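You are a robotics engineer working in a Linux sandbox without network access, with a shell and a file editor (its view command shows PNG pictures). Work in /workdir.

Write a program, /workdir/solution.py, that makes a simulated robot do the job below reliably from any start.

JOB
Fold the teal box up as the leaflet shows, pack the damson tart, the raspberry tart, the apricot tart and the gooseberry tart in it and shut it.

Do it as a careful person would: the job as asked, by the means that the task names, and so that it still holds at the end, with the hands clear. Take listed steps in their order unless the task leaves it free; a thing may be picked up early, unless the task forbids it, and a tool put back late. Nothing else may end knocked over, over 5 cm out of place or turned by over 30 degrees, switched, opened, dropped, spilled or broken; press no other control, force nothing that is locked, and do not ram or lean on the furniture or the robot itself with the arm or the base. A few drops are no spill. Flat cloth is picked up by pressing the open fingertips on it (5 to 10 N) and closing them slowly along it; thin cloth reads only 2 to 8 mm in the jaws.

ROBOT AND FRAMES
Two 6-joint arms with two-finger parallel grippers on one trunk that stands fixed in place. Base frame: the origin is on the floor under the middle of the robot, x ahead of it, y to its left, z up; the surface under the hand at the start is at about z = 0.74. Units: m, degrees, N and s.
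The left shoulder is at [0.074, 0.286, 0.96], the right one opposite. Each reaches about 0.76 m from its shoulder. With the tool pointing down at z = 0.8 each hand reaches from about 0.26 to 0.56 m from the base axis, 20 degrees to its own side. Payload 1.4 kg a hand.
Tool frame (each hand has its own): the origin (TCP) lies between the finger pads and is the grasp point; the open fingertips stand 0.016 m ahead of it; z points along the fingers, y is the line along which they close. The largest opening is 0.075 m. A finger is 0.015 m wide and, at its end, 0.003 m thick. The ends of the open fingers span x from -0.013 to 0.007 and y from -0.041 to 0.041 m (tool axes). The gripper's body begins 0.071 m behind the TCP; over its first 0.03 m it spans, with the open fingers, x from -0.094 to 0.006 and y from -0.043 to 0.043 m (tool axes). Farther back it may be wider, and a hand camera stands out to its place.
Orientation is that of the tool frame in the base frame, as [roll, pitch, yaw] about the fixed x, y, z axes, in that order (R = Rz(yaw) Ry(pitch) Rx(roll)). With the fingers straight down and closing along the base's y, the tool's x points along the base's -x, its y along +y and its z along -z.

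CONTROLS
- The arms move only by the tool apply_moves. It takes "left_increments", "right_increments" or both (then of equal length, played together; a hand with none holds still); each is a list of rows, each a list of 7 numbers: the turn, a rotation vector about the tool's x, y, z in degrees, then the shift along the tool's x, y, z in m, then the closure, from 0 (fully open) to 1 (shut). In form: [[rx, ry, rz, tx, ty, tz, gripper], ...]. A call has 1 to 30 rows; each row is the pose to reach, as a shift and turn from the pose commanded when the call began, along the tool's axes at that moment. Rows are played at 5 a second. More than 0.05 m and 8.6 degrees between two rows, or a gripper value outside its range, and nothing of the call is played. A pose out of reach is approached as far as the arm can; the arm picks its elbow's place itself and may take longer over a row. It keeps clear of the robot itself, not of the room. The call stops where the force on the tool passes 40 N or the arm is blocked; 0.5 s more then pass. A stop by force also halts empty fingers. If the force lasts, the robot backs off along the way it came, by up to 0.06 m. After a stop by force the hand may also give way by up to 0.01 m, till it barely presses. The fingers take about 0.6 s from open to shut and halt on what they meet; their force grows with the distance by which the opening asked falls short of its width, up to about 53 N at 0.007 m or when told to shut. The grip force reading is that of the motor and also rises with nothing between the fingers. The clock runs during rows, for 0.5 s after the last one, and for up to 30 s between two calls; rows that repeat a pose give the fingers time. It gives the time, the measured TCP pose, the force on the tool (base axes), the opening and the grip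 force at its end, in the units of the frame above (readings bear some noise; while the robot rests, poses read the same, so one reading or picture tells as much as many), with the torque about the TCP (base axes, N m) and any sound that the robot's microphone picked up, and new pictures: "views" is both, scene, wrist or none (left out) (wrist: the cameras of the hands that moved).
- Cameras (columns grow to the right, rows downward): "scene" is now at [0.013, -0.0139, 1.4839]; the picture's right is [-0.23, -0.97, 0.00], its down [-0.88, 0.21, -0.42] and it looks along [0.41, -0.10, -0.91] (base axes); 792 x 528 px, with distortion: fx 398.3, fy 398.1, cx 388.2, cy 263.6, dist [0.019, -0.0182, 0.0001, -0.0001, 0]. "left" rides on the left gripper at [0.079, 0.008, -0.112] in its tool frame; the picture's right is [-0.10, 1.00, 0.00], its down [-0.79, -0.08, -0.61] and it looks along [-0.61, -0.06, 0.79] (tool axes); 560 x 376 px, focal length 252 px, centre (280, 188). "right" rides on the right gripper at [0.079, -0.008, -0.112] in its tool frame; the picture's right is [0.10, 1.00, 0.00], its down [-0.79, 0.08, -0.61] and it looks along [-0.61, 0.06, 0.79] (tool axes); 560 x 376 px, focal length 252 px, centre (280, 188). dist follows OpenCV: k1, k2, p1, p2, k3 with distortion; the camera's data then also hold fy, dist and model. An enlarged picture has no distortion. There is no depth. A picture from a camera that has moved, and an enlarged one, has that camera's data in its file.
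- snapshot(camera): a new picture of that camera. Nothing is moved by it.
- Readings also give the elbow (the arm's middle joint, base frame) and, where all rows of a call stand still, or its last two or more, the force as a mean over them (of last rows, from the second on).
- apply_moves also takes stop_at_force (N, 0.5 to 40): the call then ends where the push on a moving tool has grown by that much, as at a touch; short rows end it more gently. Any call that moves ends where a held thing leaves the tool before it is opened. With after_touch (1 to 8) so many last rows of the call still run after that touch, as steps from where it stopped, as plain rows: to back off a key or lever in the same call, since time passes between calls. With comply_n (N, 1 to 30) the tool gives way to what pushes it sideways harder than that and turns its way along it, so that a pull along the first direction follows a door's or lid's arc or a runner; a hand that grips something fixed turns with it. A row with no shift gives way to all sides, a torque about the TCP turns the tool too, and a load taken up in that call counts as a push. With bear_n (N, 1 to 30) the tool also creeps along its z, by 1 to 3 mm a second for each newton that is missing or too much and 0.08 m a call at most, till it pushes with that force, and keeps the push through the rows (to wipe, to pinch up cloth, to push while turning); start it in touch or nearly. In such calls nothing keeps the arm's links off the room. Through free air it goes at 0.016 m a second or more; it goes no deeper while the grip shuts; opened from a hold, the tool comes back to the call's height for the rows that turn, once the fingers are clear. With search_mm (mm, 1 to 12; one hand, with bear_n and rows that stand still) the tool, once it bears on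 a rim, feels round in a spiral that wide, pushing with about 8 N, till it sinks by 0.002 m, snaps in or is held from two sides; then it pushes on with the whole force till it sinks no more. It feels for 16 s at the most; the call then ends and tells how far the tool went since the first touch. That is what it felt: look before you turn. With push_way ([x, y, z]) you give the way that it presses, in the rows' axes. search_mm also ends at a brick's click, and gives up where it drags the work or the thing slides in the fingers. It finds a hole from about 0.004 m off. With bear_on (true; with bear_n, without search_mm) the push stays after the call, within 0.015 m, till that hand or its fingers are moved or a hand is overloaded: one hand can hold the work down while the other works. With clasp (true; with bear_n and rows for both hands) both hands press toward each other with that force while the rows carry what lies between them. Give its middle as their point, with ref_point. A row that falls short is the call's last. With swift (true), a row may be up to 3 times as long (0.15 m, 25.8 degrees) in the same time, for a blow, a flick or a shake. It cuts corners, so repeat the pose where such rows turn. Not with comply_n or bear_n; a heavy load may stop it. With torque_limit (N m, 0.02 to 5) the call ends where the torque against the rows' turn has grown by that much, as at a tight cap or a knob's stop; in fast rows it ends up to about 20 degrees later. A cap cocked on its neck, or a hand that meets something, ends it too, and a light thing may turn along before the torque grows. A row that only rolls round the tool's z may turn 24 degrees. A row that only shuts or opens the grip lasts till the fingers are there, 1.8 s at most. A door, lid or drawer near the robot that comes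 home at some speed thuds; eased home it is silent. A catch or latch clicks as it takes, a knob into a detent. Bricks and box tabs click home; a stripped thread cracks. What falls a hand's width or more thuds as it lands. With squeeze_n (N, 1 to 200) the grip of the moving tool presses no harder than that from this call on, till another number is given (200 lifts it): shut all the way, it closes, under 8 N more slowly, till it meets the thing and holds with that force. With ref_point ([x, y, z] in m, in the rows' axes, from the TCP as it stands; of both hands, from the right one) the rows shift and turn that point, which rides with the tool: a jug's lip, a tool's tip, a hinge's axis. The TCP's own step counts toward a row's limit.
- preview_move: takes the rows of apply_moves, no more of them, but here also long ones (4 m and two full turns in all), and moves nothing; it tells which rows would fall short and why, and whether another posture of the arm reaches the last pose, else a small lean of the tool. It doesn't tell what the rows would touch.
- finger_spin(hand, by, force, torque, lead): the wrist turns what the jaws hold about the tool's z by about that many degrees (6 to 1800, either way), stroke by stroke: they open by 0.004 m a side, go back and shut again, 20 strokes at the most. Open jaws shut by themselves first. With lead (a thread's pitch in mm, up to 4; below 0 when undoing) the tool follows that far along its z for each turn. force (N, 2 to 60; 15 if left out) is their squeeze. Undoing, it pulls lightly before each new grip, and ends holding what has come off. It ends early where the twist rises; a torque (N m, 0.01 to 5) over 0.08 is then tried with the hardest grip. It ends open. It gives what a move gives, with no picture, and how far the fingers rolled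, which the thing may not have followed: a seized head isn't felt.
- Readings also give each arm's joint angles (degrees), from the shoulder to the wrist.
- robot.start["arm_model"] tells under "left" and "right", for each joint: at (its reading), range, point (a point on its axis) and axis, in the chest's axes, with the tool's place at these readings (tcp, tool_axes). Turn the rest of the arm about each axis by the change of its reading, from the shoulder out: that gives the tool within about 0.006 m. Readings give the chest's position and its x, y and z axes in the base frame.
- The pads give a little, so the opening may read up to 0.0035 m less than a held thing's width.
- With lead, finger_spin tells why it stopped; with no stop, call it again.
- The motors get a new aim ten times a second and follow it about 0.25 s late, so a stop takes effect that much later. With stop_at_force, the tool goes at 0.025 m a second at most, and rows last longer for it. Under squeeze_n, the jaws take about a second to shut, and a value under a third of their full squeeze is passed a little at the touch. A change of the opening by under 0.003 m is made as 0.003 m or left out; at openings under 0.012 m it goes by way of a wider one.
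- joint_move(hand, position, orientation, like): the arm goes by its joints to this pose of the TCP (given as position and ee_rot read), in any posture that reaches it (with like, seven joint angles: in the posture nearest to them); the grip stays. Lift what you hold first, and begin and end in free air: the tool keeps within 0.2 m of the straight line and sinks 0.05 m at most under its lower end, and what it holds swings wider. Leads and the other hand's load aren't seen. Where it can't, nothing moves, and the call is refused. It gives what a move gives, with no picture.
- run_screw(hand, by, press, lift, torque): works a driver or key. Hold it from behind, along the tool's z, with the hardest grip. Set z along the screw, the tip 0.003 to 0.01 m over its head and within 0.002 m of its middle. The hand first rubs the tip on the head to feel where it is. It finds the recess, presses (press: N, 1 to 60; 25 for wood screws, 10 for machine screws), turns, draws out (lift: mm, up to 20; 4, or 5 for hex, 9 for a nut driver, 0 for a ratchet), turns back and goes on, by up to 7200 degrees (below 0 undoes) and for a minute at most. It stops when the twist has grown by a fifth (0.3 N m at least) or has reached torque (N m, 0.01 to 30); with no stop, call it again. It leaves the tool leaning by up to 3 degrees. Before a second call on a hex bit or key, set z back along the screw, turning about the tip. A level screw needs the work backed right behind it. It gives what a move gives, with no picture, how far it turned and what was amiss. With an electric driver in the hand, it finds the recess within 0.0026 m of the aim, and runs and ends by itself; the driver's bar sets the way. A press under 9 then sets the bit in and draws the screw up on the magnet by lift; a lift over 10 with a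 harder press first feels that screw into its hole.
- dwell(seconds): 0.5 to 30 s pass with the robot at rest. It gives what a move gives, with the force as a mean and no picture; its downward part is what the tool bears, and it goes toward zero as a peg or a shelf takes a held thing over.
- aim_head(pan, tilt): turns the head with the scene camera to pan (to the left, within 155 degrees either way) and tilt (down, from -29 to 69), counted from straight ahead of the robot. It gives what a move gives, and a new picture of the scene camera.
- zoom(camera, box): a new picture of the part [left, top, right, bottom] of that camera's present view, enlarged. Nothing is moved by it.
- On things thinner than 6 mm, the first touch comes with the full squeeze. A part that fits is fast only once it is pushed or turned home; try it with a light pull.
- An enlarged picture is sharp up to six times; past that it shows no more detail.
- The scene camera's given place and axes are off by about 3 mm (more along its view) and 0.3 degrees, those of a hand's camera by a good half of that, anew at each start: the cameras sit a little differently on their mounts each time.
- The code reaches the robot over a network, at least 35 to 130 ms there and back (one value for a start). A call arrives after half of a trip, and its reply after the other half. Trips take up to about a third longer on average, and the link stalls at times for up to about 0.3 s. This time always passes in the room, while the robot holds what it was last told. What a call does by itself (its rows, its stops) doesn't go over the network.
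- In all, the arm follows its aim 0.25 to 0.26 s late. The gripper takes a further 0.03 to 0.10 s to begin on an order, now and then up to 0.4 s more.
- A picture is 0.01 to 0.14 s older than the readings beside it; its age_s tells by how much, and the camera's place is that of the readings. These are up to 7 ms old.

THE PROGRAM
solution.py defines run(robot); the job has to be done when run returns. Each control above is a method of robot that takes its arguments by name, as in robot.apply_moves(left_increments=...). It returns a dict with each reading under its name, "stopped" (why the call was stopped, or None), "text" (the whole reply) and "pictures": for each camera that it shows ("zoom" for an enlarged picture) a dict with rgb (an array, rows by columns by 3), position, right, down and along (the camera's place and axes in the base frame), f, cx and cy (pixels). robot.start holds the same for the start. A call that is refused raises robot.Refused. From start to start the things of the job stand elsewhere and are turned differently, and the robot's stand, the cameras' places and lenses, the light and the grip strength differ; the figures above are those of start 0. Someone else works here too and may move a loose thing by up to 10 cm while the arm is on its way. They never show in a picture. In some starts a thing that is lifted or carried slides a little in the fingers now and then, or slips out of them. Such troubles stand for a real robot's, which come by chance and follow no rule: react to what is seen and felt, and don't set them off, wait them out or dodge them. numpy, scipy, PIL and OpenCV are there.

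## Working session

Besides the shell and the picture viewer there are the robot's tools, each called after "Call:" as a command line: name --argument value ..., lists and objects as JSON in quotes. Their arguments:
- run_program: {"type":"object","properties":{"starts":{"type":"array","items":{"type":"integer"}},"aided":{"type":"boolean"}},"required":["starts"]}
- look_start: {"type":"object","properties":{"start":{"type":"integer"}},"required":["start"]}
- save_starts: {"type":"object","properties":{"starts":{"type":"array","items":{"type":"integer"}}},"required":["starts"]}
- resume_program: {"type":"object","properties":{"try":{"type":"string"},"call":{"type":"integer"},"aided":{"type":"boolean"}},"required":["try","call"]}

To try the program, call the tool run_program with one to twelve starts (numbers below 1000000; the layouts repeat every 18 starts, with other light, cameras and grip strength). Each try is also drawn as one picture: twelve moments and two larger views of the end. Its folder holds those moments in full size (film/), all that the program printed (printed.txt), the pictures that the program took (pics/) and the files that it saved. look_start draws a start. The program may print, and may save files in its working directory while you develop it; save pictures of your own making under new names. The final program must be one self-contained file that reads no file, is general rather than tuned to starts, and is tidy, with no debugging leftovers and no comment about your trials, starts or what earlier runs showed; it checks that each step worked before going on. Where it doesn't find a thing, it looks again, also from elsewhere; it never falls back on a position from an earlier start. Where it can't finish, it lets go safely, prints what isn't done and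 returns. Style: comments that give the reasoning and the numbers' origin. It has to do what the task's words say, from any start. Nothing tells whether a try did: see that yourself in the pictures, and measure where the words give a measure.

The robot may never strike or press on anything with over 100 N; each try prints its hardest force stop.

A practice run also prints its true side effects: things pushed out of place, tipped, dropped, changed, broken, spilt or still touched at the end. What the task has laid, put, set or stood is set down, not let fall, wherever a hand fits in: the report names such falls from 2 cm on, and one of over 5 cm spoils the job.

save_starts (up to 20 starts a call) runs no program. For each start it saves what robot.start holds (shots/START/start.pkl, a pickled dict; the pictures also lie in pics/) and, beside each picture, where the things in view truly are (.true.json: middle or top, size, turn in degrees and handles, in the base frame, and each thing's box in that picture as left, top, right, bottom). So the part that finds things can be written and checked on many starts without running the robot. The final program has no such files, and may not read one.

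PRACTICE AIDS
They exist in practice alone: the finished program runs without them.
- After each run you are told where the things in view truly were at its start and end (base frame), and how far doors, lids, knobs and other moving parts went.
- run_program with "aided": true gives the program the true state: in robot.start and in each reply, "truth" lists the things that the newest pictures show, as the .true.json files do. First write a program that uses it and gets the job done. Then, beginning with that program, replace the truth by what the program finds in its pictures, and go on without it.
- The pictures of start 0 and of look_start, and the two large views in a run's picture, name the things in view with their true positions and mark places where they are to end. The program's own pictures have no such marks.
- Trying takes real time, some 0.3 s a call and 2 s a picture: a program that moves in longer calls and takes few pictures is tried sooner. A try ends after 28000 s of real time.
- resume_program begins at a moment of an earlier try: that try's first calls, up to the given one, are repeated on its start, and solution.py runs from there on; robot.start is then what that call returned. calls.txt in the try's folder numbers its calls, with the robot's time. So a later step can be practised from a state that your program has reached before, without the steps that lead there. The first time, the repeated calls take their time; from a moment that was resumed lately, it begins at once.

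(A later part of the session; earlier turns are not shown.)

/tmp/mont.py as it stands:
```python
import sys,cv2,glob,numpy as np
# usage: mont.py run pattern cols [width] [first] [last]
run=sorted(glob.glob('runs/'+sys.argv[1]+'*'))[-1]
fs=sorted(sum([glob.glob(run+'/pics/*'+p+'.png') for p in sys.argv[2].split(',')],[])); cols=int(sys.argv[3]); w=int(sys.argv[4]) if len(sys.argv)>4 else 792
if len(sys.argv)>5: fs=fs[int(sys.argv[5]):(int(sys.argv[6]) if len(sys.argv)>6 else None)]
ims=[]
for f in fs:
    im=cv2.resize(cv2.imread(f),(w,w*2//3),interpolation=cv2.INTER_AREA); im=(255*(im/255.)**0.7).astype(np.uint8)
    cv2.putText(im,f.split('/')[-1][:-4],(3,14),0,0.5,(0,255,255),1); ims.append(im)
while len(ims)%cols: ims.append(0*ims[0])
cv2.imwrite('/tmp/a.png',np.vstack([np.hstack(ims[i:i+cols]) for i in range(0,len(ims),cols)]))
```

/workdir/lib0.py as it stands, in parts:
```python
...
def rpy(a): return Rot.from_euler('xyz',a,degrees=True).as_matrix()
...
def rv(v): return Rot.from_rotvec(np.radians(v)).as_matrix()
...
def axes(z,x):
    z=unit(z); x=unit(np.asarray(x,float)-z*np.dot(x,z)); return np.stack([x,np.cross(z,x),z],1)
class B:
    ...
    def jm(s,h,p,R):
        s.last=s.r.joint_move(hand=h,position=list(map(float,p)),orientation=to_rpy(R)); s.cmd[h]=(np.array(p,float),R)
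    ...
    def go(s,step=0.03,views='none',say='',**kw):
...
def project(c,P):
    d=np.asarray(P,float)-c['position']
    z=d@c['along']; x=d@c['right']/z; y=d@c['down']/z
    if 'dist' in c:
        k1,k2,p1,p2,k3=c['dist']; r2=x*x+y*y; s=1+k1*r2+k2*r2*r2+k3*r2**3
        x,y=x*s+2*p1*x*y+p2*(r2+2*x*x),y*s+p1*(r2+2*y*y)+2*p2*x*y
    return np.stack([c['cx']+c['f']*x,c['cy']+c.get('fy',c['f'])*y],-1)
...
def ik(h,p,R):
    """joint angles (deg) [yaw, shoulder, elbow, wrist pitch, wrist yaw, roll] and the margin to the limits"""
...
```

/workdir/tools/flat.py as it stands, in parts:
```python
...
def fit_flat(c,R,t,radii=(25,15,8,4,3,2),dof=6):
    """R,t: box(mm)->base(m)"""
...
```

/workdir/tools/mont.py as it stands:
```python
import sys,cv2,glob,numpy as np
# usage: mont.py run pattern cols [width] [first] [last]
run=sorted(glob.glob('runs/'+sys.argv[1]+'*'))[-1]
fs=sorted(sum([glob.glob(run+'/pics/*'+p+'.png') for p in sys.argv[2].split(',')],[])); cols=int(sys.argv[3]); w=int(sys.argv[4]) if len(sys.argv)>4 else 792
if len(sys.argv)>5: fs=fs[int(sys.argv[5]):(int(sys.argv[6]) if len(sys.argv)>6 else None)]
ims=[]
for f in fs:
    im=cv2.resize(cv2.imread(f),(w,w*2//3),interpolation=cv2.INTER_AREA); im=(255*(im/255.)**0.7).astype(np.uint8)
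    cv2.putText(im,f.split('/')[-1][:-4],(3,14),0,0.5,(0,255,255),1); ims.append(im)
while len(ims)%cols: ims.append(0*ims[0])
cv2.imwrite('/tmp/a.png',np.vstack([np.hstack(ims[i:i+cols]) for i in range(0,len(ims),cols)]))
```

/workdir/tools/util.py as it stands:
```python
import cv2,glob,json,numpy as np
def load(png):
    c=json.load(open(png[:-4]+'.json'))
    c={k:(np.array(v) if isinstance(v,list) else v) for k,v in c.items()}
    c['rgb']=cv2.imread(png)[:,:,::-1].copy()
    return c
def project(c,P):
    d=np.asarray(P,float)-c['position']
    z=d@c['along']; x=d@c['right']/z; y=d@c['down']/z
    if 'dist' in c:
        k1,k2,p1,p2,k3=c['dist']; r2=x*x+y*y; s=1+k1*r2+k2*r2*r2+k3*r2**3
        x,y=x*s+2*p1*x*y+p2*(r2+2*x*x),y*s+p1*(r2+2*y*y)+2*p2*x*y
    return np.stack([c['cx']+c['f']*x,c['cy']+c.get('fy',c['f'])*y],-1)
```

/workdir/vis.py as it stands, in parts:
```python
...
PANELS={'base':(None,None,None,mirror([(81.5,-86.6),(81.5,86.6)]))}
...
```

```bash
cd /workdir; ls runs/011*/; cat > /tmp/b.py <<'E'
__name__='x'
exec(open('tools/flat.py').read())
import pickle,glob
np.set_printoptions(precision=1,suppress=True,linewidth=200)
log=pickle.load(open(glob.glob('runs/011*/**/cal.pkl',recursive=True)[0],'rb'))
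R0=rv([0,0,5.62]); t0=np.array([.435,.0583,.74]); out=[]; ims=[]
for h,r in log:
    c=r['pictures'][h]
    R,t,ok,res,tg,cov=fit_flat(c,R0,t0,radii=(40,30,25,15,8,4,3,2))
    # seen box = E * true box  => true tool = E^-1 * read tool
    Ri=R0@R.T; p=np.array(r[h+'_position']); Rt=rpy(r[h+'_ee_rot'])
    pt=Ri@(p-t)+t0; w=np.degrees(Rot.from_matrix(Ri).as_rotvec())
    q=np.delete(r[h+'_joint angles'],2)
    dq=ik(h,pt,Ri@Rt)[0]-ik(h,p,Rt)[0]
    print(h[0],ok.sum(),'%.2f'%np.median(abs(res)),q.round(0),'dp',(pt-p)*1000,'w',w,'dq',dq,'sd',np.sqrt(np.diag(cov))[[2,3,4]])
    out.append((h,q,p,Rt,pt,Ri@Rt,cov))
pickle.dump(out,open('/tmp/cal1.pkl','wb'))
E
python3 /tmp/b.py
```

```text
cal.pkl
calls.txt
film
film.png
pics
printed.txt
solution.py
l 104 0.18 [ 23.  34. 109.  29. 122.   1.] dp [3.1 3.2 6.5] w [ 1.7  1.5 -0.3] dq [-0.3  0.9 -2.8  3.5  0.9 -0.8] sd [0.8 0.1 0.2]
l 110 0.10 [16. 61. 55. 59. 62. 28.] dp [ 2.3  8.2 -3.2] w [2.3 2.4 0.4] dq [-0.6  3.8 -7.   6.3  1.5 -0.3] sd [0.3 0.1 0.2]
l 149 0.13 [ 23.  17. 130.   6.  98.  -4.] dp [ 1.   7.5 -1.2] w [1.7 1.3 0.6] dq [-0.7  1.  -1.5  2.4  0.9 -0.5] sd [0.1 0.  0.1]
l 198 0.17 [32. 43. 76. 52. 96. 97.] dp [-2.6  8.5 -1.1] w [3.1 1.4 0.4] dq [-0.   1.1 -2.2  3.9  1.9  0.2] sd [0.1 0.1 0.1]
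l 160 0.15 [ 26.   5. 138.  20. 116. 101.] dp [-3.1  5.4 -0.8] w [2.4 1.4 0.4] dq [ 0.3  0.8 -1.2  2.9  1.6  0.3] sd [0.3 0.1 0.1]
l 127 0.15 [ 41.  30. 104.  43. 129.  36.] dp [4.3 7.2 5.7] w [2.7 0.2 0.1] dq [-0.5  0.9 -1.9  2.6  1.9 -0.6] sd [0.3 0.1 0.1]
l 181 0.15 [  9.  44.  77.  60.  75. -66.] dp [3.6 4.9 2.8] w [1.5 2.8 0.6] dq [-0.3  3.7 -6.9  6.1  1.   0.3] sd [0.2 0.1 0.2]
l 110 0.10 [ 36.  58.  52.  46.  83. -10.] dp [ 2.2 11.6 -3.3] w [2.4 1.7 0.7] dq [-0.8  2.5 -4.6  5.   0.8 -0.5] sd [0.4 0.2 0.2]
l 111 0.21 [31. 42. 92. 12. 77. 14.] dp [-289.2  113.2    6.7] w [  5.3 -19.5   6.4] dq [ 41.1 -61.4  79.7 -22.9  44.3  25.7] sd [1.6 0.6 0.2]
l 199 0.17 [ 34.  38.  95.  53. 103.  16.] dp [5.3 7.2 4.9] w [2.5 0.5 0. ] dq [-0.6  1.3 -2.7  3.1  1.9 -0.3] sd [0.1 0.  0.1]
l 183 0.18 [ 22.  41.  80.  48.  84. -57.] dp [2.4 3.3 2.2] w [2.1 2.4 0.5] dq [-0.1  3.1 -5.9  5.8  1.1  0.3] sd [0.1 0.1 0.1]
l 73 0.12 [22. 47. 92. 11. 75. 94.] dp [-8.   6.  -7.4] w [ 4.  -1.6  2.1] dq [ 1.3 -2.   4.4 -2.4  5.5  0.8] sd [4.4 0.5 1.2]
l 175 0.25 [ 14.  28. 103.  35.  85. -20.] dp [1.6 7.4 2.3] w [1.6 2.2 0.6] dq [-0.7  1.8 -3.5  4.2  1.  -0.3] sd [0.1 0.  0.1]
l 187 0.17 [ 41.  31. 108.  19.  94.  60.] dp [ 0.8 12.8 -4. ] w [2.9 0.7 0.5] dq [-0.7  0.4 -0.6  2.5  1.6 -0.8] sd [0.2 0.  0.1]
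l 83 0.07 [ 36.  38. 103.  18. 103. -62.] dp [2.6 5.7 1.7] w [2.2 1.5 0.4] dq [-0.5  1.2 -3.   4.2  0.9 -0.4] sd [0.1 0.1 0.2]
l 89 0.17 [ 31.  38.  99.  43. 108. -60.] dp [5.7 2.6 5. ] w [2.2 1.5 0.3] dq [-0.3  2.2 -4.5  4.7  1.2 -0. ] sd [0.3 0.1 0.3]
r 83 0.08 [ 36.  50.  78.  17.  90. -25.] dp [-4.5  4.8  3.8] w [-0.2 -3.7 -2.5] dq [ 1.9 -1.9  4.3 -5.2  4.5  2. ] sd [1.7 0.3 0.2]
r 166 0.18 [ 47.  30. 114.  10.  88. -76.] dp [-3.6  4.6  7.7] w [-0.6 -4.4 -2.4] dq [ 2.8 -1.2  1.8 -3.   5.6  2.9] sd [0.2 0.1 0.2]
r 81 0.14 [ 32.  41. 107. -10.  87.  83.] dp [-18.7  12.1  16.7] w [ 0.7 -5.9 -1.8] dq [ 4.1 -4.6  7.7 -8.4  6.   2.3] sd [1.6 0.3 0.3]
r 125 0.12 [ 47.  59.  58.  54. 104.  52.] dp [-1.1 15.5  0.8] w [-0.8 -6.1 -1.5] dq [ 3.  -0.5  1.3 -3.1  5.8  3.7] sd [0.2 0.1 0.1]
r 256 0.20 [40. 57. 58. 73. 92. 13.] dp [-2.8 11.7 -4. ] w [-1.9 -6.5 -0.5] dq [ 3.1 -2.5  4.8 -5.5  5.3  4.2] sd [0.1 0.  0.1]
r 200 0.13 [50. 47. 74. 41. 86. 22.] dp [-6.1 12.7 -1. ] w [-0.5 -5.6 -2.1] dq [ 3.3 -1.5  3.2 -4.7  6.2  3.5] sd [0.2 0.1 0.1]
r 159 0.21 [ 55.  25. 117.  18. 109. -66.] dp [-8.1  6.4  7.4] w [ 0.5 -6.1 -2. ] dq [ 3.7 -0.7  2.4 -4.   6.5  3.8] sd [0.6 0.1 0.3]
r 167 0.17 [ 50.  33. 106.  31.  98. -70.] dp [-3.6  6.7  8.5] w [-0.7 -5.4 -1.5] dq [ 3.  -1.2  1.6 -2.6  5.4  3.6] sd [0.3 0.1 0.2]
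r 140 0.12 [ 41.  29. 117.  14. 100. 100.] dp [ 2.9 10.5  7. ] w [-1.  -5.8 -2.2] dq [ 3.4 -0.9  1.1 -3.   6.4  3.4] sd [0.4 0.1 0.1]
r 109 0.12 [17. 63. 58. 52. 63. 61.] dp [ 0.3  9.9 -5.2] w [-3.8 -3.7 -1.2] dq [ 2.4 -2.9  5.  -5.8  5.2  3.2] sd [0.4 0.2 0.2]
r 139 0.11 [ 40.  64.  47.  59.  73. -67.] dp [-5.3  5.7  1.2] w [-2.2 -4.9 -1.4] dq [ 2.5 -3.8  7.4 -6.5  5.5  3.1] sd [0.3 0.  0.4]
r 167 0.23 [ 46.  50.  67.  53. 100.  25.] dp [-3.  12.4  0.3] w [-0.9 -6.1 -1.6] dq [ 3.1 -1.6  3.2 -4.4  5.9  3.7] sd [0.1 0.1 0.1]
r 199 0.18 [27. 52. 69. 44. 68.  8.] dp [-1.7  8.7 -2.1] w [-2.7 -4.3 -2. ] dq [ 2.5 -2.8  4.9 -5.7  5.5  3.2] sd [0.2 0.  0.1]
r 132 0.15 [ 56.  61.  51.  68. 115. -29.] dp [-10.1  12.    2. ] w [ 0.3 -7.1 -0.5] dq [ 3.3 -2.   5.  -5.1  5.9  4.2] sd [1.8 0.2 0.9]
r 156 0.11 [30. 37. 91. 19. 86. -2.] dp [-3.5 10.6  4.2] w [-1.  -4.2 -2.8] dq [ 2.9 -1.8  3.3 -4.6  5.7  3. ] sd [0.4 0.1 0.2]
r 181 0.17 [40. 41. 85. 44. 96. 28.] dp [-2.4 11.8  0.3] w [-1.4 -6.2 -1.7] dq [ 3.4 -1.9  3.3 -4.6  6.   4.1] sd [0.2 0.  0.1]
```

```bash
cd /workdir; cat >> lib0.py <<'E'
def fk(h,q,full=False):
    sy=1 if h=='left' else -1
    a=np.radians(-sy*q[0]); er=np.array([np.cos(a),np.sin(a),0]); et=np.array([-np.sin(a),np.cos(a),0]); ez=np.array([0,0,1.])
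    d=lambda e:np.cos(np.radians(e))*er+np.sin(np.radians(e))*ez
    P1=np.array([0.06,0.3*sy,0.96]); P2=P1+0.02*er; P3=P2+0.264*d(90-q[1]); P4=P3+0.2523*d(90-q[1]-q[2]+13.76)
    u=d(90-q[1]-q[2]-q[3]); ax=d(-q[1]-q[2]-q[3]); P5=P4+0.074*u
    b=np.radians(sy*(q[4]-90)); z=u*np.cos(b)+et*np.sin(b)
    x=rv(-sy*q[5]*z)@ax; R=np.stack([x,np.cross(z,x),z],1); p=P5+0.044*x+0.1663*z
    if full: return p,R,np.array([P1,P2,P3,P4,P5,P5]),np.array([-sy*ez,et,et,et,sy*np.cross(u,et),-sy*z])
    return p,R
E
cat > /tmp/c.py <<'E'
exec(open('lib0.py').read())
import pickle
from scipy.optimize import least_squares
np.set_printoptions(precision=2,suppress=True,linewidth=200)
D=pickle.load(open('/tmp/cal1.pkl','rb'))
def grav(h,q):
    p,R,P,A=fk(h,q,True)
    ms=[(1.2,(P[1]+P[2])/2,1),(1.0,(P[2]+P[3])/2,2),(0.45,P[3]*.5+P[4]*.5,3),(0.35,P[4],4),(0.7,P[4]+0.07*R[:,2],5)]
    return np.array([sum(A[j]@np.cross(c-P[j],[0,0,-9.81*m]) for m,c,k in ms if k>=j) for j in range(6)])
for h in('left','right'):
    d=[x for x in D if x[0]==h and np.sqrt(x[6][2,2])<0.7 and np.linalg.norm(x[4]-x[2])<0.03]
    Q=[ik(h,x[2],x[3])[0] for x in d]; G=[grav(h,q) for q in Q]
    print(np.abs(fk(h,Q[0])[0]-d[0][2]).max(),len(d))
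    def model(x,q,g):
        p,R=fk(h,q+x[:6]+np.r_[0,x[12:16]*g[1:5],0]+x[19:25]*(q-Q[0])/50)
        return p+x[6:9]/1000+R@x[9:12]/1000,R@rv(x[16:19])
    for name,use in (('off',range(6)),('off+base',range(9)),('+tool',range(12)),('+toolrot',[*range(12),16,17,18]),('+sag',range(16)),('+sag+rot',range(19)),('+gain',range(25))):
        use=list(use)
        def res(y,raw=False):
            x=np.zeros(25); x[use]=y; o=[]
            for s,q,g in zip(d,Q,G):
                p,R=model(x,q,g); o.append(np.r_[(p-s[4])*1000,np.degrees(Rot.from_matrix(R@s[5].T).as_rotvec())*3])
            return np.array(o) if raw else np.r_[np.ravel(o),y*0.1]
        o=least_squares(res,np.zeros(len(use))); r=res(o.x,True)
        print(name,'rms mm',np.sqrt((r[:,:3]**2).mean(0)),'deg',np.sqrt((r[:,3:]**2).mean(0))/3,o.x)
E
python3 /tmp/c.py
```

```text
1.1102230246251565e-16 13
off rms mm [3.33 2.76 1.34] deg [0.3  0.56 0.21] [-0.43  1.39 -2.62  3.52  1.38 -0.35]
off+base rms mm [2.78 2.57 1.24] deg [0.28 0.4  0.22] [ 0.2   0.45 -0.31  2.39  1.45  0.27  8.62  0.83  2.87]
+tool rms mm [0.71 1.03 0.84] deg [0.29 0.33 0.17] [ 0.6   0.3  -0.21  2.55  1.52  0.86 10.39  1.54 -4.08 -1.16  3.58 -6.63]
+toolrot rms mm [0.67 0.99 0.8 ] deg [0.14 0.19 0.19] [ 0.64  0.38 -0.27  2.76  1.57 -0.5  11.13  1.36 -3.98 -1.09  2.51 -6.9   0.1  -0.46 -1.43]
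+sag rms mm [0.58 0.88 0.71] deg [0.27 0.31 0.17] [ 0.39 -1.34  0.05  3.02  1.44  0.63 10.89 -0.3  -8.69 -1.15  3.55 -6.88  0.1  -0.03  0.42 -0.87]
+sag+rot rms mm [0.58 0.87 0.69] deg [0.09 0.18 0.18] [ 0.46 -1.4   0.28  3.3   1.5  -0.62 11.65 -0.29 -8.35 -1.07  2.56 -6.5   0.11 -0.1   0.54 -0.22  0.06 -0.44 -1.34]
+gain rms mm [0.57 0.85 0.68] deg [0.11 0.16 0.15] [ 0.41 -0.6   0.92  2.98  1.36 -0.68 11.97 -0.8  -6.76 -0.98  2.6  -6.41  0.04 -0.18  1.07  0.34  0.06 -0.44 -1.31  0.07  0.33 -0.02  0.48  0.25 -0.11]
1.1102230246251565e-16 13
off rms mm [1.9  2.86 1.58] deg [0.39 0.49 0.24] [ 2.89 -1.38  2.47 -3.86  5.59  3.39]
off+base rms mm [1.42 2.01 1.65] deg [0.36 0.33 0.23] [ 2.2  -0.56  0.37 -2.87  5.45  2.8  -8.58 -0.25 -2.72]
+tool rms mm [0.79 0.7  1.19] deg [0.24 0.34 0.24] [  1.54  -0.03  -0.29  -2.75   5.31   2.06 -11.3    1.69  -3.01   1.48   3.18  -1.89]
+toolrot rms mm [0.8  0.69 1.24] deg [0.21 0.27 0.24] [  1.54  -0.01  -0.32  -2.65   5.41   2.22 -11.2    2.07  -3.01   1.45   3.1   -2.01  -0.18  -0.16  -0.15]
+sag rms mm [0.82 0.71 1.13] deg [0.21 0.32 0.25] [  1.61   1.41  -1.27  -3.26   5.34   2.13 -11.43   0.77   0.29   1.45   3.13  -2.77  -0.08   0.2   -0.25  -1.06]
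+sag+rot rms mm [0.84 0.68 1.16] deg [0.19 0.27 0.24] [  1.59   1.09  -1.27  -3.07   5.42   2.25 -11.     1.65  -0.74   1.33   3.1   -3.08  -0.07   0.23  -0.35  -1.01  -0.18  -0.17  -0.13]
+gain rms mm [0.89 0.63 1.01] deg [0.16 0.25 0.24] [ 1.62 -3.37  2.83 -1.76  5.48  2.25 -8.02  4.34 -7.93  1.14  3.17 -4.03  0.29 -0.58 -0.81 -2.28 -0.21 -0.15 -0.19  0.28 -2.37 -1.44 -1.35 -0.52  0.03]
```

```bash
cd /workdir
cat > lib1.py <<'E'
ERR={'left':np.array([0.6,0.3,-0.21,2.55,1.52,0.86,10.39,1.54,-4.08,-1.16,3.58,-6.63]),
     'right':np.array([1.54,-0.03,-0.29,-2.75,5.31,2.06,-11.3,1.69,-3.01,1.48,3.18,-1.89])}
def to_true(h,p,R):
    e=ERR[h]; q,_=ik(h,p,R); p,R=fk(h,q+e[:6]); return p+e[6:9]/1000+R@e[9:12]/1000,R
def to_read(h,p,R):
    e=ERR[h]; q,m=ik(h,p-e[6:9]/1000-R@e[9:12]/1000,R)
    if q is None: raise ValueError('out of reach')
    return fk(h,q-e[:6])
def margin(h,p,R):
    try: return ik(h,*to_read(h,p,R))[1]
    except ValueError: return -99
class T(B):
    """poses in box coordinates (mm): (point, R, opening mm)"""
    def __init__(s,robot,C,yaw):
        B.__init__(s,robot); s.C=np.array(C); s.RB=rv([0,0,yaw])
    def w(s,p,R): return s.C+s.RB@np.array(p)/1000,s.RB@R
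    def bx(s,h,pose):
        p,R=to_true(h,*pose); return s.RB.T@(p-s.C)*1000,s.RB.T@R
    def now(s,h): return s.bx(h,s.pose(h))
    def aim(s,h): return s.bx(h,s.cmd[h])
    def j(s,h,p,R): s.jm(h,*to_read(h,*s.w(p,R)))
    def m(s,step=30,views='none',say='',**kw):
        for h in('left','right'):
            if h in kw:
                ms=min(margin(h,*s.w(w[0],w[1])) for w in kw[h])
                if ms<2: print('MARGIN',h,ms)
                kw[h]=[(*to_read(h,*s.w(w[0],w[1])),)+((1-w[2]/75,) if len(w)>2 else ()) for w in kw[h]]
        import io,contextlib
        hs=[h for h in('left','right') if h in kw]
        with contextlib.redirect_stdout(io.StringIO()): r=s.go(step=step/1000,views=views,**kw)
        for h in hs:
            p,R=s.now(h); a,A=s.aim(h)
            print(say,h[0],'t%.0f'%r['clock'],p.round(1),'e',(p-a).round(1),np.degrees(Rot.from_matrix(R@A.T).as_rotvec()).round(1),'F',(s.RB.T@r[h+'_force']).round(0),'o%.1f'%(r[h+'_opening']*1000),(r['stopped'] or '')[8:60],[l for l in r['text'].split('\n') if 'sound' in l or 'click' in l] or '',end='')
        nz(r); return r
    def touch(s,h,depth=30,f=10,**kw):
        p,R=s.aim(h); s.m(**{h:[(p-[0,0,depth],R)]},step=2,stop_at_force=f,say='touch',**kw); return s.now(h)[0]
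    def rebox(s):
        t={t['name'][9:]:t for t in s.last['truth']}
        if '' in t:
            s.C=np.array([*t['']['centre'][:2],0.74]); s.RB=rv([0,0,t['']['yaw']])
def nz(r): print(' ',' '.join('%s=%.0f'%(t['name'][9:].replace(' ','_'),t['now']) for t in r.get('truth',[]) if abs(t.get('now',0))>0.5),*[(t['centre'],t['yaw'],t['tilt']) for t in r.get('truth',[]) if t['name']=='teal box'])
def at(P,R,off): return np.array(P,float)-R@np.array(off,float)
np.set_printoptions(precision=1,suppress=True)
Z=np.array([0,0,1.])
E
cat > exp.py <<'E'
def run(robot):
    b=T(robot,[.435,.0583,.74],5.62)
    c=robot.aim_head(pan=10,tilt=60)['pictures']['scene']
    R0=axes([0,-0.35,-1],[0,1,0])       # tool y = +X
    print(R0)
    sy=1 if R0[0,1]>0 else -1
    pose=lambda a,o,dz=0,dx=0:(at([-76+dx,0,3+dz],rv([0,a,0])@R0,[6,sy*o/2,16]),rv([0,a,0])@R0,o)
    p,R,o=pose(-2.3,62)
    b.j('left',p+80*Z,R)
    b.m(left=[(p+12*Z,R,o)]*4,views='wrist')
    q=b.touch('left'); dz=q[2]-p[2]; print('dz',dz)
    b.m(left=[pose(-2.3,62,dz-2)]*2,views='wrist')
    p,R,o=pose(-2.3,53.7,dz-2)
    b.m(left=[(p,R,0)]*6,squeeze_n=5,views='wrist')
    for a in (2,6,12,20,30,40):
        p,R,o=pose(a,53.7,dz-2)
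        b.m(left=[(p,R,0)],views='wrist' if a in(6,20,40) else 'none')
    b.m(left=[(p,R,75)]*3)
    b.m(left=[(p+R@[0,0,-50],R,75)],views='wrist')
    print('\n'*1500)
E
cat lib0.py lib1.py exp.py > solution.py
cat > tools/last.sh <<'E'
d=$(ls -d runs/*/ | tail -1); grep -v '^$' $d/printed.txt; python3 tools/mont.py $(basename $d) ${1:-zoom,left,right} ${2:-4} ${3:-400} $4 $5
E
```

```text
(no output)
```

Call:
resume_program --try "003_start2" --call 2 --aided true

```text
start 2: the program ran to its end; ended at 23 s after 14 calls; force stops 0; side effects: none; picture: runs/012_start2/film.png
truly, at the start (base frame, m): teal box middle [0.435, 0.058, 0.741], turned 6.0 degrees; damson tart middle [0.435, -0.321, 0.761], turned -39.0 degrees; teal box inside top [0.435, 0.06, 0.743], turned 6.0 degrees; raspberry tart middle [0.501, -0.374, 0.761], turned -16.0 degrees; apricot tart middle [0.492, -0.251, 0.761], turned 7.0 degrees; gooseberry tart middle [0.557, -0.304, 0.761], turned 30.0 degrees; teal box left side middle [0.33, 0.048, 0.741], turned to 0.0 degrees (shut 90.0, open 0.0); teal box left front ear middle [0.341, -0.064, 0.741], turned to -0.0 degrees (shut 90.0, open 0.0); teal box left back ear middle [0.319, 0.158, 0.741], turned to 0.0 degrees (shut 90.0, open 0.0); teal box front wall middle [0.446, -0.052, 0.741], turned to -0.0 degrees (shut 90.0, open 0.0); teal box back wall middle [0.424, 0.169, 0.741], turned to -0.0 degrees (shut 90.0, open 0.0); cooling board middle [0.496, -0.312, 0.746], turned -39.0 degrees; teal box wall top middle [0.448, -0.079, 0.741], turned to -0.0 degrees (shut 90.0, open 0.0); teal box inner wall middle [0.451, -0.106, 0.741], turned to 0.0 degrees (shut 90.0, open 0.0); teal box left lid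 wing middle [0.319, 0.268, 0.741], turned to 0.0 degrees (shut 90.0, open 0.0); teal box right side middle [0.54, 0.069, 0.741], turned to 0.0 degrees (shut 90.0, open 0.0)
truly, at the end (base frame, m): teal box middle [0.433, 0.057, 0.742], turned 5.0 degrees; damson tart middle [0.435, -0.321, 0.761], turned -39.0 degrees; teal box inside top [0.433, 0.059, 0.743], turned 5.0 degrees; raspberry tart middle [0.501, -0.374, 0.761], turned -16.0 degrees; apricot tart middle [0.492, -0.251, 0.761], turned 7.0 degrees; gooseberry tart middle [0.557, -0.304, 0.761], turned 30.0 degrees; teal box left side middle [0.328, 0.047, 0.742], turned to 0.4 degrees (shut 90.0, open 0.0); teal box left back ear middle [0.318, 0.157, 0.742], turned to 0.0 degrees (shut 90.0, open 0.0); teal box back wall middle [0.423, 0.167, 0.742], turned to -0.0 degrees (shut 90.0, open 0.0); teal box left front ear middle [0.338, -0.065, 0.742], turned to 0.0 degrees (shut 90.0, open 0.0); teal box front wall middle [0.443, -0.053, 0.742], turned to 0.0 degrees (shut 90.0, open 0.0); teal box wall top middle [0.446, -0.08, 0.742], turned to -0.0 degrees (shut 90.0, open 0.0); teal box right side middle [0.538, 0.067, 0.742], turned to 0.0 degrees (shut 90.0, open 0.0); teal box inner wall middle [0.448, -0.107, 0.742], turned to -0.0 degrees (shut 90.0, open 0.0); teal box right back ear middle [0.528, 0.177, 0.742], turned to 0.0 degrees (shut 90.0, open 0.0); teal box right front ear middle [0.548, -0.045, 0.742], turned to 0.0 degrees (shut 90.0, open 0.0)
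truly, parts that move: teal box left side turns from 90 (shut) to 0 (open) degrees: 0 at the start, 0 to 4.5 on the way, 0.4 at the end; teal box left front ear turns from 90 (shut) to 0 (open) degrees: -0 at the start, -0 to -0 on the way, 0 at the end; teal box left back ear turns from 90 (shut) to 0 (open) degrees: 0 at the start, 0 to 0 on the way, 0 at the end; teal box front wall turns from 90 (shut) to 0 (open) degrees: -0 at the start, -0 to -0 on the way, 0 at the end; teal box back wall turns from 90 (shut) to 0 (open) degrees: -0 at the start, -0 to -0 on the way, -0 at the end; teal box wall top turns from 90 (shut) to 0 (open) degrees: -0 at the start, -0 to -0 on the way, -0 at the end; teal box inner wall turns from 90 (shut) to 0 (open) degrees: 0 at the start, 0 to 0 on the way, -0 at the end; teal box left lid wing turns from 90 (shut) to 0 (open) degrees: 0 at the start, 0 to 0 on the way, 0 at the end
0.058, 0.741], 5.0, 0)
 l t15 [-102.4   -0.3   24.3] e [-0.1  0.1  1.4] [ 0.2 -0.3 -0.1] F [ 1. -2.  5.] o47.7    left_side=4 ([0.434, 0.058, 0.741], 5.0, 0)
 l t16 [-98.8  -1.1  25.2] e [ 2.1 -0.8  0.5] [ 0.  -0.6  0.1] F [-3.  1.  3.] o37.1     ([0.433, 0.057, 0.741], 5.0, 0)
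 l t17 [-97.1  -2.3  27.8] e [ 1.6 -1.9  0.6] [-0.1 -0.2  0.1] F [-6.  3.  3.] o22.1     ([0.432, 0.057, 0.742], 5.0, 0)
 l t18 [-94.6  -1.8  29.9] e [ 0.8 -1.5 -0.2] [-0.2 -0.2  0.1] F [-5.  2.  2.] o4.2     ([0.432, 0.057, 0.742], 5.0, 0)
 l t19 [-90.4  -2.8  33.1] e [ 0.3 -2.5 -0. ] [-0.3 -0.2 -0.2] F [ 4. -1.  0.] o0.0     ([0.432, 0.057, 0.742], 5.0, 0)
 l t20 [-85.4  -2.3  34.7] e [ 0.2 -2.  -0.5] [-0.1 -0.4  0. ] F [-9.  4.  2.] o0.0     ([0.432, 0.057, 0.742], 5.0, 0)
 l t22 [-91.9  -2.1  41.7] e [-6.3 -1.7  6.5] [0.  2.  0.7] F [ 1. -1.  3.] o74.2     ([0.432, 0.057, 0.741], 5.0, 0)
 l t23 [-54.8  15.1  68.2] e [ 0.4 -1.  -3.1] [-0.4 -0.1 -0. ] F [-8.  3.  1.] o74.6     ([0.433, 0.057, 0.742], 5.0, 0)
```

```bash
cd /workdir; sh tools/last.sh
```

```text
[[ 0.   1.   0. ]
 [ 0.9  0.  -0.3]
 [-0.3  0.  -0.9]]
 l t9 [-106.9   -0.6   33.3] e [ 0.8 -0.2  2.5] [0.2 0.  0.2] F [-2.  0.  2.] o62.1     ([0.435, 0.058, 0.741], 6.0, 0)
touch l t11 [-107.6    0.6   22.7] e [0. 0. 0.] [0. 0. 0.] F [-0. -1.  2.] o62.1 in row 8 (left hand): the force on the tool changed     ([0.435, 0.058, 0.741], 6.0, 0)
dz 3.872989100618316
 l t12 [-107.9    0.5   22.2] e [-0.3  0.8  1.5] [0.2 0.1 0.1] F [-2.  3.  8.] o62.1     ([0.435, 0.058, 0.741], 6.0, 0)
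 l t14 [-104.1   -0.2   22.4] e [-0.6  0.2  1.5] [ 0.2  0.1 -0. ] F [-1. -0.  7.] o47.7     ([0.434, 0.058, 0.741], 5.0, 0)
 l t15 [-102.4   -0.3   24.3] e [-0.1  0.1  1.4] [ 0.2 -0.3 -0.1] F [ 1. -2.  5.] o47.7    left_side=4 ([0.434, 0.058, 0.741], 5.0, 0)
 l t16 [-98.8  -1.1  25.2] e [ 2.1 -0.8  0.5] [ 0.  -0.6  0.1] F [-3.  1.  3.] o37.1     ([0.433, 0.057, 0.741], 5.0, 0)
 l t17 [-97.1  -2.3  27.8] e [ 1.6 -1.9  0.6] [-0.1 -0.2  0.1] F [-6.  3.  3.] o22.1     ([0.432, 0.057, 0.742], 5.0, 0)
 l t18 [-94.6  -1.8  29.9] e [ 0.8 -1.5 -0.2] [-0.2 -0.2  0.1] F [-5.  2.  2.] o4.2     ([0.432, 0.057, 0.742], 5.0, 0)
 l t19 [-90.4  -2.8  33.1] e [ 0.3 -2.5 -0. ] [-0.3 -0.2 -0.2] F [ 4. -1.  0.] o0.0     ([0.432, 0.057, 0.742], 5.0, 0)
 l t20 [-85.4  -2.3  34.7] e [ 0.2 -2.  -0.5] [-0.1 -0.4  0. ] F [-9.  4.  2.] o0.0     ([0.432, 0.057, 0.742], 5.0, 0)
 l t22 [-91.9  -2.1  41.7] e [-6.3 -1.7  6.5] [0.  2.  0.7] F [ 1. -1.  3.] o74.2     ([0.432, 0.057, 0.741], 5.0, 0)
 l t23 [-54.8  15.1  68.2] e [ 0.4 -1.  -3.1] [-0.4 -0.1 -0. ] F [-8.  3.  1.] o74.6     ([0.433, 0.057, 0.742], 5.0, 0)
```

View /tmp/a.png

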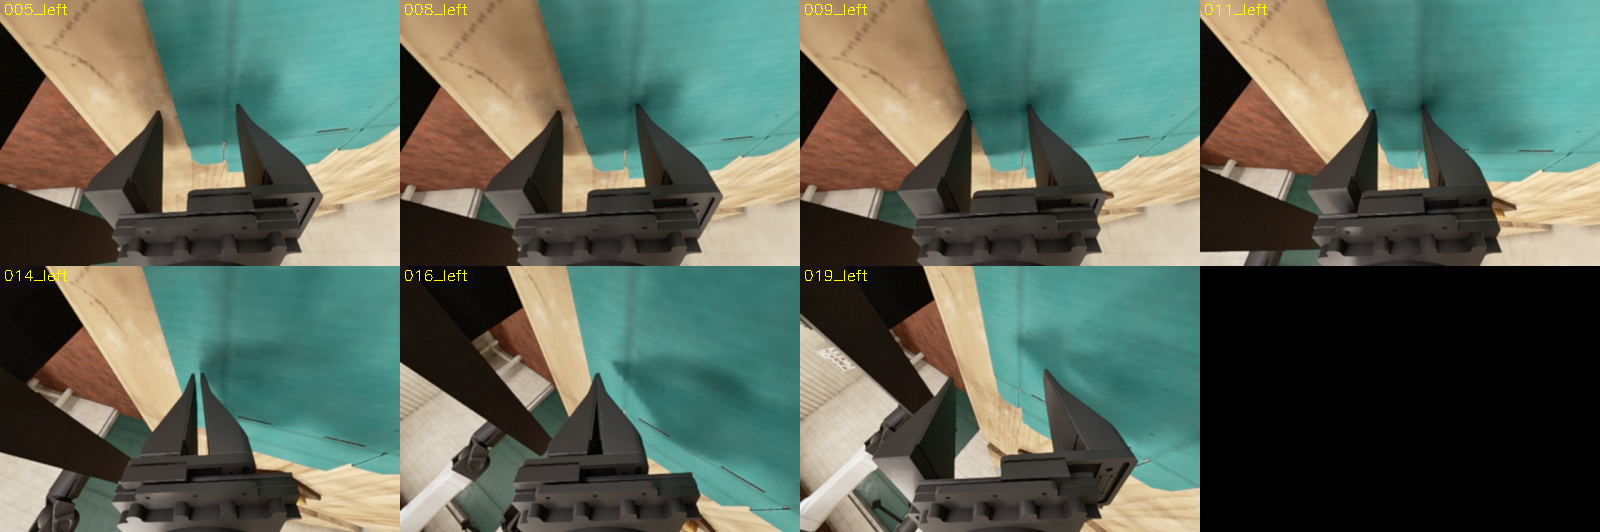

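```bash
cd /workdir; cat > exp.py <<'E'
def run(robot):
    b=T(robot,[.435,.0583,.74],5.62)
    R0=axes([0,-0.35,-1],[0,1,0])       # tool y = +X
    sy=1
    pose=lambda a,o,dz=0,dx=0:(at([-72+dx,0,3+dz],rv([0,a,0])@R0,[6,sy*o/2,16]),rv([0,a,0])@R0,o)
    p,R,o=pose(0,67)
    b.m(left=[(p+12*Z,R,o)]*4)
    q=b.touch('left'); dz=q[2]-p[2]; print('dz',dz)
    b.m(left=[pose(-0.8,67,dz-4.5)]*2,views='wrist')
    p,R,o=pose(-0.8,57.7,dz-4.5)
    b.m(left=[(p,R,0)]*6,squeeze_n=3,views='wrist'); print(b.last['left_gripper_force'])
    for a in (2,5,8,12,20,30,40):
        p,R,o=pose(a,57.7,dz-4.5)
        b.m(left=[(p,R,0)],views='wrist' if a in(8,20,40) else 'none')
    b.m(left=[(p,R,75)]*3)
    b.m(left=[(p+R@[0,0,-50],R,75)],views='wrist')
    print('\n'*1500)
E
cat lib0.py lib1.py exp.py > solution.py
```

```text
(no output)
```

Call:
resume_program --try "012_start2" --call 4 --aided true

```text
start 2: the program ran to its end; ended at 24 s after 13 calls; force stops 0; side effects: none; picture: runs/013_start2/film.png
truly, at the start (base frame, m): teal box middle [0.435, 0.058, 0.741], turned 6.0 degrees; damson tart middle [0.435, -0.321, 0.761], turned -39.0 degrees; teal box inside top [0.435, 0.06, 0.743], turned 6.0 degrees; raspberry tart middle [0.501, -0.374, 0.761], turned -16.0 degrees; apricot tart middle [0.492, -0.251, 0.761], turned 7.0 degrees; gooseberry tart middle [0.557, -0.304, 0.761], turned 30.0 degrees; teal box left side middle [0.33, 0.048, 0.741], turned to 0.0 degrees (shut 90.0, open 0.0); teal box left front ear middle [0.341, -0.064, 0.741], turned to -0.0 degrees (shut 90.0, open 0.0); teal box left back ear middle [0.319, 0.158, 0.741], turned to 0.0 degrees (shut 90.0, open 0.0); teal box front wall middle [0.446,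 -0.052, 0.741], turned to -0.0 degrees (shut 90.0, open 0.0); teal box back wall middle [0.424, 0.169, 0.741], turned to -0.0 degrees (shut 90.0, open 0.0); cooling board middle [0.496, -0.312, 0.746], turned -39.0 degrees; teal box wall top middle [0.448, -0.079, 0.741], turned to -0.0 degrees (shut 90.0, open 0.0); teal box inner wall middle [0.451, -0.106, 0.741], turned to 0.0 degrees (shut 90.0, open 0.0); teal box left lid wing middle [0.319, 0.268, 0.741], turned to 0.0 degrees (shut 90.0, open 0.0); teal box right side middle [0.54, 0.069, 0.741], turned to 0.0 degrees (shut 90.0, open 0.0)
truly, at the end (base frame, m): teal box middle [0.43, 0.056, 0.742], turned 5.0 degrees; damson tart middle [0.435, -0.321, 0.761], turned -39.0 degrees; teal box inside top [0.43, 0.058, 0.743], turned 5.0 degrees; raspberry tart middle [0.501, -0.374, 0.761], turned -16.0 degrees; apricot tart middle [0.492, -0.251, 0.761], turned 7.0 degrees; gooseberry tart middle [0.557, -0.304, 0.761], turned 30.0 degrees; teal box left side middle [0.325, 0.046, 0.742], turned to 0.1 degrees (shut 90.0, open 0.0); teal box left back ear middle [0.315, 0.156, 0.742], turned to 0.0 degrees (shut 90.0, open 0.0); teal box back wall middle [0.42, 0.166, 0.742], turned to -0.0 degrees (shut 90.0, open 0.0); teal box front wall middle [0.44, -0.055, 0.742], turned to 0.0 degrees (shut 90.0, open 0.0); teal box left front ear middle [0.335, -0.065, 0.742], turned to 0.0 degrees (shut 90.0, open 0.0); teal box right side middle [0.535, 0.065, 0.742], turned to 0.0 degrees (shut 90.0, open 0.0); teal box wall top middle [0.442, -0.082, 0.742], turned to 0.0 degrees (shut 90.0, open 0.0); teal box right back ear middle [0.525, 0.175, 0.742], turned to 0.0 degrees (shut 90.0, open 0.0); teal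 box inner wall middle [0.445, -0.109, 0.742], turned to 0.0 degrees (shut 90.0, open 0.0); teal box right front ear middle [0.545, -0.047, 0.742], turned to 0.0 degrees (shut 90.0, open 0.0)
truly, parts that move: teal box left side turns from 90 (shut) to 0 (open) degrees: 0 at the start, 0 to 0.3 on the way, 0.1 at the end; teal box left front ear turns from 90 (shut) to 0 (open) degrees: -0 at the start, -0 to -0 on the way, 0 at the end; teal box left back ear turns from 90 (shut) to 0 (open) degrees: 0 at the start, 0 to 0 on the way, 0 at the end; teal box front wall turns from 90 (shut) to 0 (open) degrees: -0 at the start, -0 to -0 on the way, 0 at the end; teal box back wall turns from 90 (shut) to 0 (open) degrees: -0 at the start, -0 to -0 on the way, -0 at the end; teal box wall top turns from 90 (shut) to 0 (open) degrees: -0 at the start, -0 to -0 on the way, 0 at the end; teal box inner wall turns from 90 (shut) to 0 (open) degrees: 0 at the start, 0 to 0 on the way, 0 at the end; teal box left lid wing turns from 90 (shut) to 0 (open) degrees: 0 at the start, 0 to 0 on the way, 0 at the end
o35.2     ([0.435, 0.058, 0.741], 6.0, 0)
 l t17 [-92.3  -3.7  24.1] e [ 7.  -3.3  2.4] [-0.6 -1.6 -0.1] F [-0. -0.  4.] o7.4     ([0.43, 0.056, 0.741], 5.0, 0)
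 l t18 [-96.5  -1.9  23.9] e [ 1.7 -1.5  0.9] [-0.4 -0.2 -0.4] F [-4.  2.  2.] o0.0     ([0.429, 0.055, 0.742], 5.0, 0)
 l t19 [-94.8  -1.8  25.3] e [ 1.8 -1.4  0.4] [-0.4 -0.2 -0.1] F [-4.  3.  2.] o0.0     ([0.429, 0.055, 0.742], 5.0, 0)
 l t20 [-92.7  -0.8  28.4] e [ 0.5 -0.4  0.3] [-0.2 -0.2 -0.4] F [-5.  2.  2.] o0.0     ([0.429, 0.055, 0.742], 5.0, 0)
 l t20 [-88.4  -1.3  32.2] e [ 0.1 -0.9  0.9] [-0.3 -0.1  0. ] F [-6.  3.  2.] o0.0     ([0.429, 0.055, 0.742], 5.0, 0)
 l t22 [-83.2  -2.1  33.7] e [-0.1 -1.7 -0. ] [ 0.  -0.3  0. ] F [-7.  4.  2.] o0.0     ([0.429, 0.055, 0.742], 5.0, 0)
 l t23 [-89.8  -2.   41.5] e [-6.7 -1.7  7.7] [0.  2.4 0.7] F [ 4. -2.  5.] o74.6     ([0.429, 0.055, 0.741], 5.0, 0)
 l t24 [-52.9  15.3  71.6] e [-0.1 -0.8  1.6] [-0.4 -0.1 -0.3] F [-6.  3.  1.] o74.9     ([0.43, 0.056, 0.742], 5.0, 0)
```

```bash
cd /workdir; sh tools/last.sh zoom,left,right 3 400
```

```text
 l t9 [-105.3    0.1   34.4] e [0.2 0.5 2.3] [ 0.  -0.1  0.1] F [-1.  0.  2.] o66.6     ([0.435, 0.058, 0.741], 6.0, 0)
touch l t11 [-105.9    0.3   23.7] e [0. 0. 0.] [0. 0. 0.] F [ 1. -2.  3.] o66.6 in row 7 (left hand): the force on the tool changed     ([0.435, 0.058, 0.741], 6.0, 0)
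dz 3.6286380254989545
 l t12 [-106.3    0.7   22.2] e [-0.6  1.   3.4] [0.  0.5 0.1] F [-1.  1. 14.] o66.2     ([0.435, 0.058, 0.741], 6.0, 0)
 l t14 [-101.9    0.3   22.2] e [-0.9  0.7  3.4] [ 0.4  0.3 -0.1] F [-4.  4. 14.] o48.3     ([0.435, 0.058, 0.741], 6.0, 0)
3.0
 l t15 [-97.7  -1.5  23. ] e [ 2.5 -1.1  2.8] [-0.1 -0.9 -0. ] F [-3.  3.  9.] o35.2     ([0.435, 0.058, 0.741], 6.0, 0)
 l t17 [-92.3  -3.7  24.1] e [ 7.  -3.3  2.4] [-0.6 -1.6 -0.1] F [-0. -0.  4.] o7.4     ([0.43, 0.056, 0.741], 5.0, 0)
 l t18 [-96.5  -1.9  23.9] e [ 1.7 -1.5  0.9] [-0.4 -0.2 -0.4] F [-4.  2.  2.] o0.0     ([0.429, 0.055, 0.742], 5.0, 0)
 l t19 [-94.8  -1.8  25.3] e [ 1.8 -1.4  0.4] [-0.4 -0.2 -0.1] F [-4.  3.  2.] o0.0     ([0.429, 0.055, 0.742], 5.0, 0)
 l t20 [-92.7  -0.8  28.4] e [ 0.5 -0.4  0.3] [-0.2 -0.2 -0.4] F [-5.  2.  2.] o0.0     ([0.429, 0.055, 0.742], 5.0, 0)
 l t20 [-88.4  -1.3  32.2] e [ 0.1 -0.9  0.9] [-0.3 -0.1  0. ] F [-6.  3.  2.] o0.0     ([0.429, 0.055, 0.742], 5.0, 0)
 l t22 [-83.2  -2.1  33.7] e [-0.1 -1.7 -0. ] [ 0.  -0.3  0. ] F [-7.  4.  2.] o0.0     ([0.429, 0.055, 0.742], 5.0, 0)
 l t23 [-89.8  -2.   41.5] e [-6.7 -1.7  7.7] [0.  2.4 0.7] F [ 4. -2.  5.] o74.6     ([0.429, 0.055, 0.741], 5.0, 0)
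 l t24 [-52.9  15.3  71.6] e [-0.1 -0.8  1.6] [-0.4 -0.1 -0.3] F [-6.  3.  1.] o74.9     ([0.43, 0.056, 0.742], 5.0, 0)
```

View /tmp/a.png

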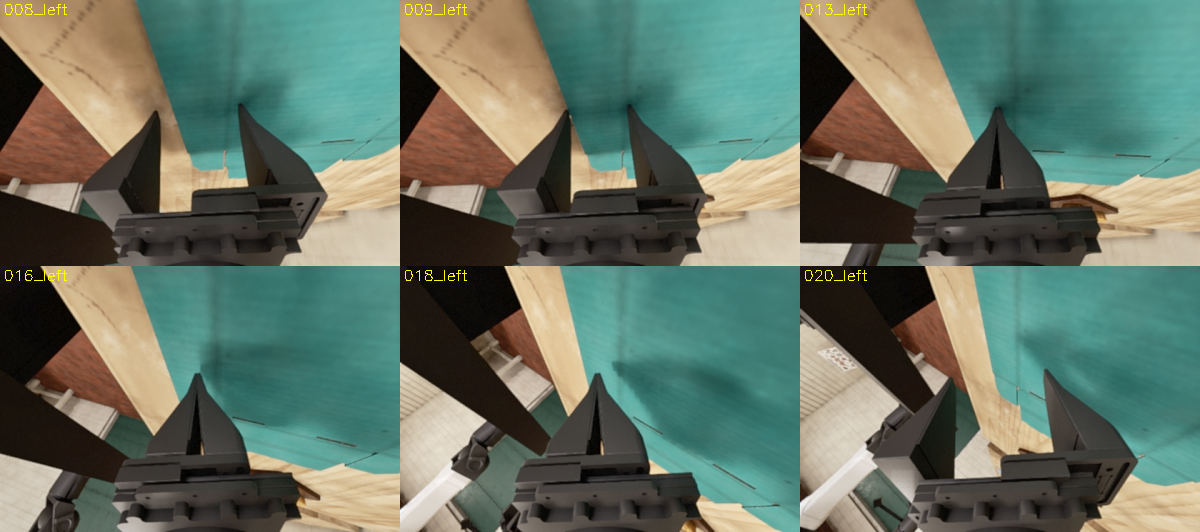

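```bash
cd /workdir; cat > /tmp/b.py <<'E'
__name__='x'
exec(open('tools/flat.py').read()); exec(open('lib1.py').read())
import glob
np.set_printoptions(precision=1,suppress=True,linewidth=200)
R0=rv([0,0,5.62]); t0=np.array([.435,.0583,.74])
import pickle
s=pickle.load(open('shots/2/start.pkl','rb')); c=s['pictures']['left']; Rt=rpy(s['left_ee_rot'])
Rc=np.stack([c['right'],c['down'],c['along']],1); Mr=Rt.T@Rc; Mp=Rt.T@(c['position']-s['left_position']); print(Mp*1000,Mr.round(3).tolist())
for f in ['runs/012_start2/pics/005_left.png','runs/012_start2/pics/008_left.png','runs/012_start2/pics/009_left.png','runs/013_start2/pics/008_left.png','runs/013_start2/pics/009_left.png']:
    c=load(f); Rc=np.stack([c['right'],c['down'],c['along']],1); Rt=Rc@Mr.T; p=c['position']-Rt@Mp
    pm,Rm=to_true('left',p,Rt)
    c['position']=pm+Rm@Mp; c['right'],c['down'],c['along']=(Rm@Mr).T
    R,t,ok,res,tg,cov=fit_flat(c,R0,t0,radii=(12,8,4,3,2))
    print(ok.sum(),'model',R0.T@(pm-t0)*1000,np.degrees(np.arcsin((R0.T@Rm)[2,1])).round(1),'seen',R.T@(pm-t)*1000,np.degrees(np.arcsin((R.T@Rm)[2,1])).round(1),np.sqrt(np.diag(cov)))
im=c['rgb'][:,:,::-1].copy(); c=load('runs/013_start2/pics/008_left.png'); im=cv2.resize(c['rgb'][100:250,150:400,::-1],None,fx=5,fy=5,interpolation=cv2.INTER_CUBIC); im=(255*(im/255)**.6).astype(np.uint8)
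cam=dict(position=Mp,right=Mr[:,0],down=Mr[:,1],along=Mr[:,2],f=c['f'],cx=c['cx'],cy=c['cy'])
for y in(-33.1,33.1,-36.1,36.1):
    for x,z in((6,16),(-5,16),(6,0),(6,-20),(6,-50)):
        u=(project(cam,np.array([x,y,z])/1000)+.5-[150,100])*5; cv2.circle(im,tuple(map(int,u)),3,(0,0,255),-1)
cv2.imwrite('/tmp/a.png',im)
E
python3 /tmp/b.py
```

```text
[  79.7    6.2 -111.8] [[-0.098, -0.786, -0.61], [0.995, -0.077, -0.061], [0.001, -0.613, 0.79]]
107 model [-107.    -0.4   33.2] 2.4 seen [-106.8    0.1   32.3] 2.4 [0.2 0.6 0.6 0.2 0.1 0.1]
104 model [-107.9    0.4   21.9] 2.3 seen [-107.5    0.8   21. ] 2.5 [0.2 0.7 0.6 0.2 0.1 0.1]
104 model [-104.     0.3   22.2] 2.3 seen [-103.2    0.6   21.2] 2.5 [0.2 0.7 0.6 0.2 0.1 0.1]
104 model [-106.3    0.7   22. ] 0.4 seen [-105.9    1.2   21.7] 0.6 [0.2 0.7 0.6 0.2 0.1 0.1]
105 model [-102.     0.2   22. ] 0.6 seen [-102.4    0.2   21.7] 0.8 [0.2 0.6 0.6 0.2 0.1 0.1]
```

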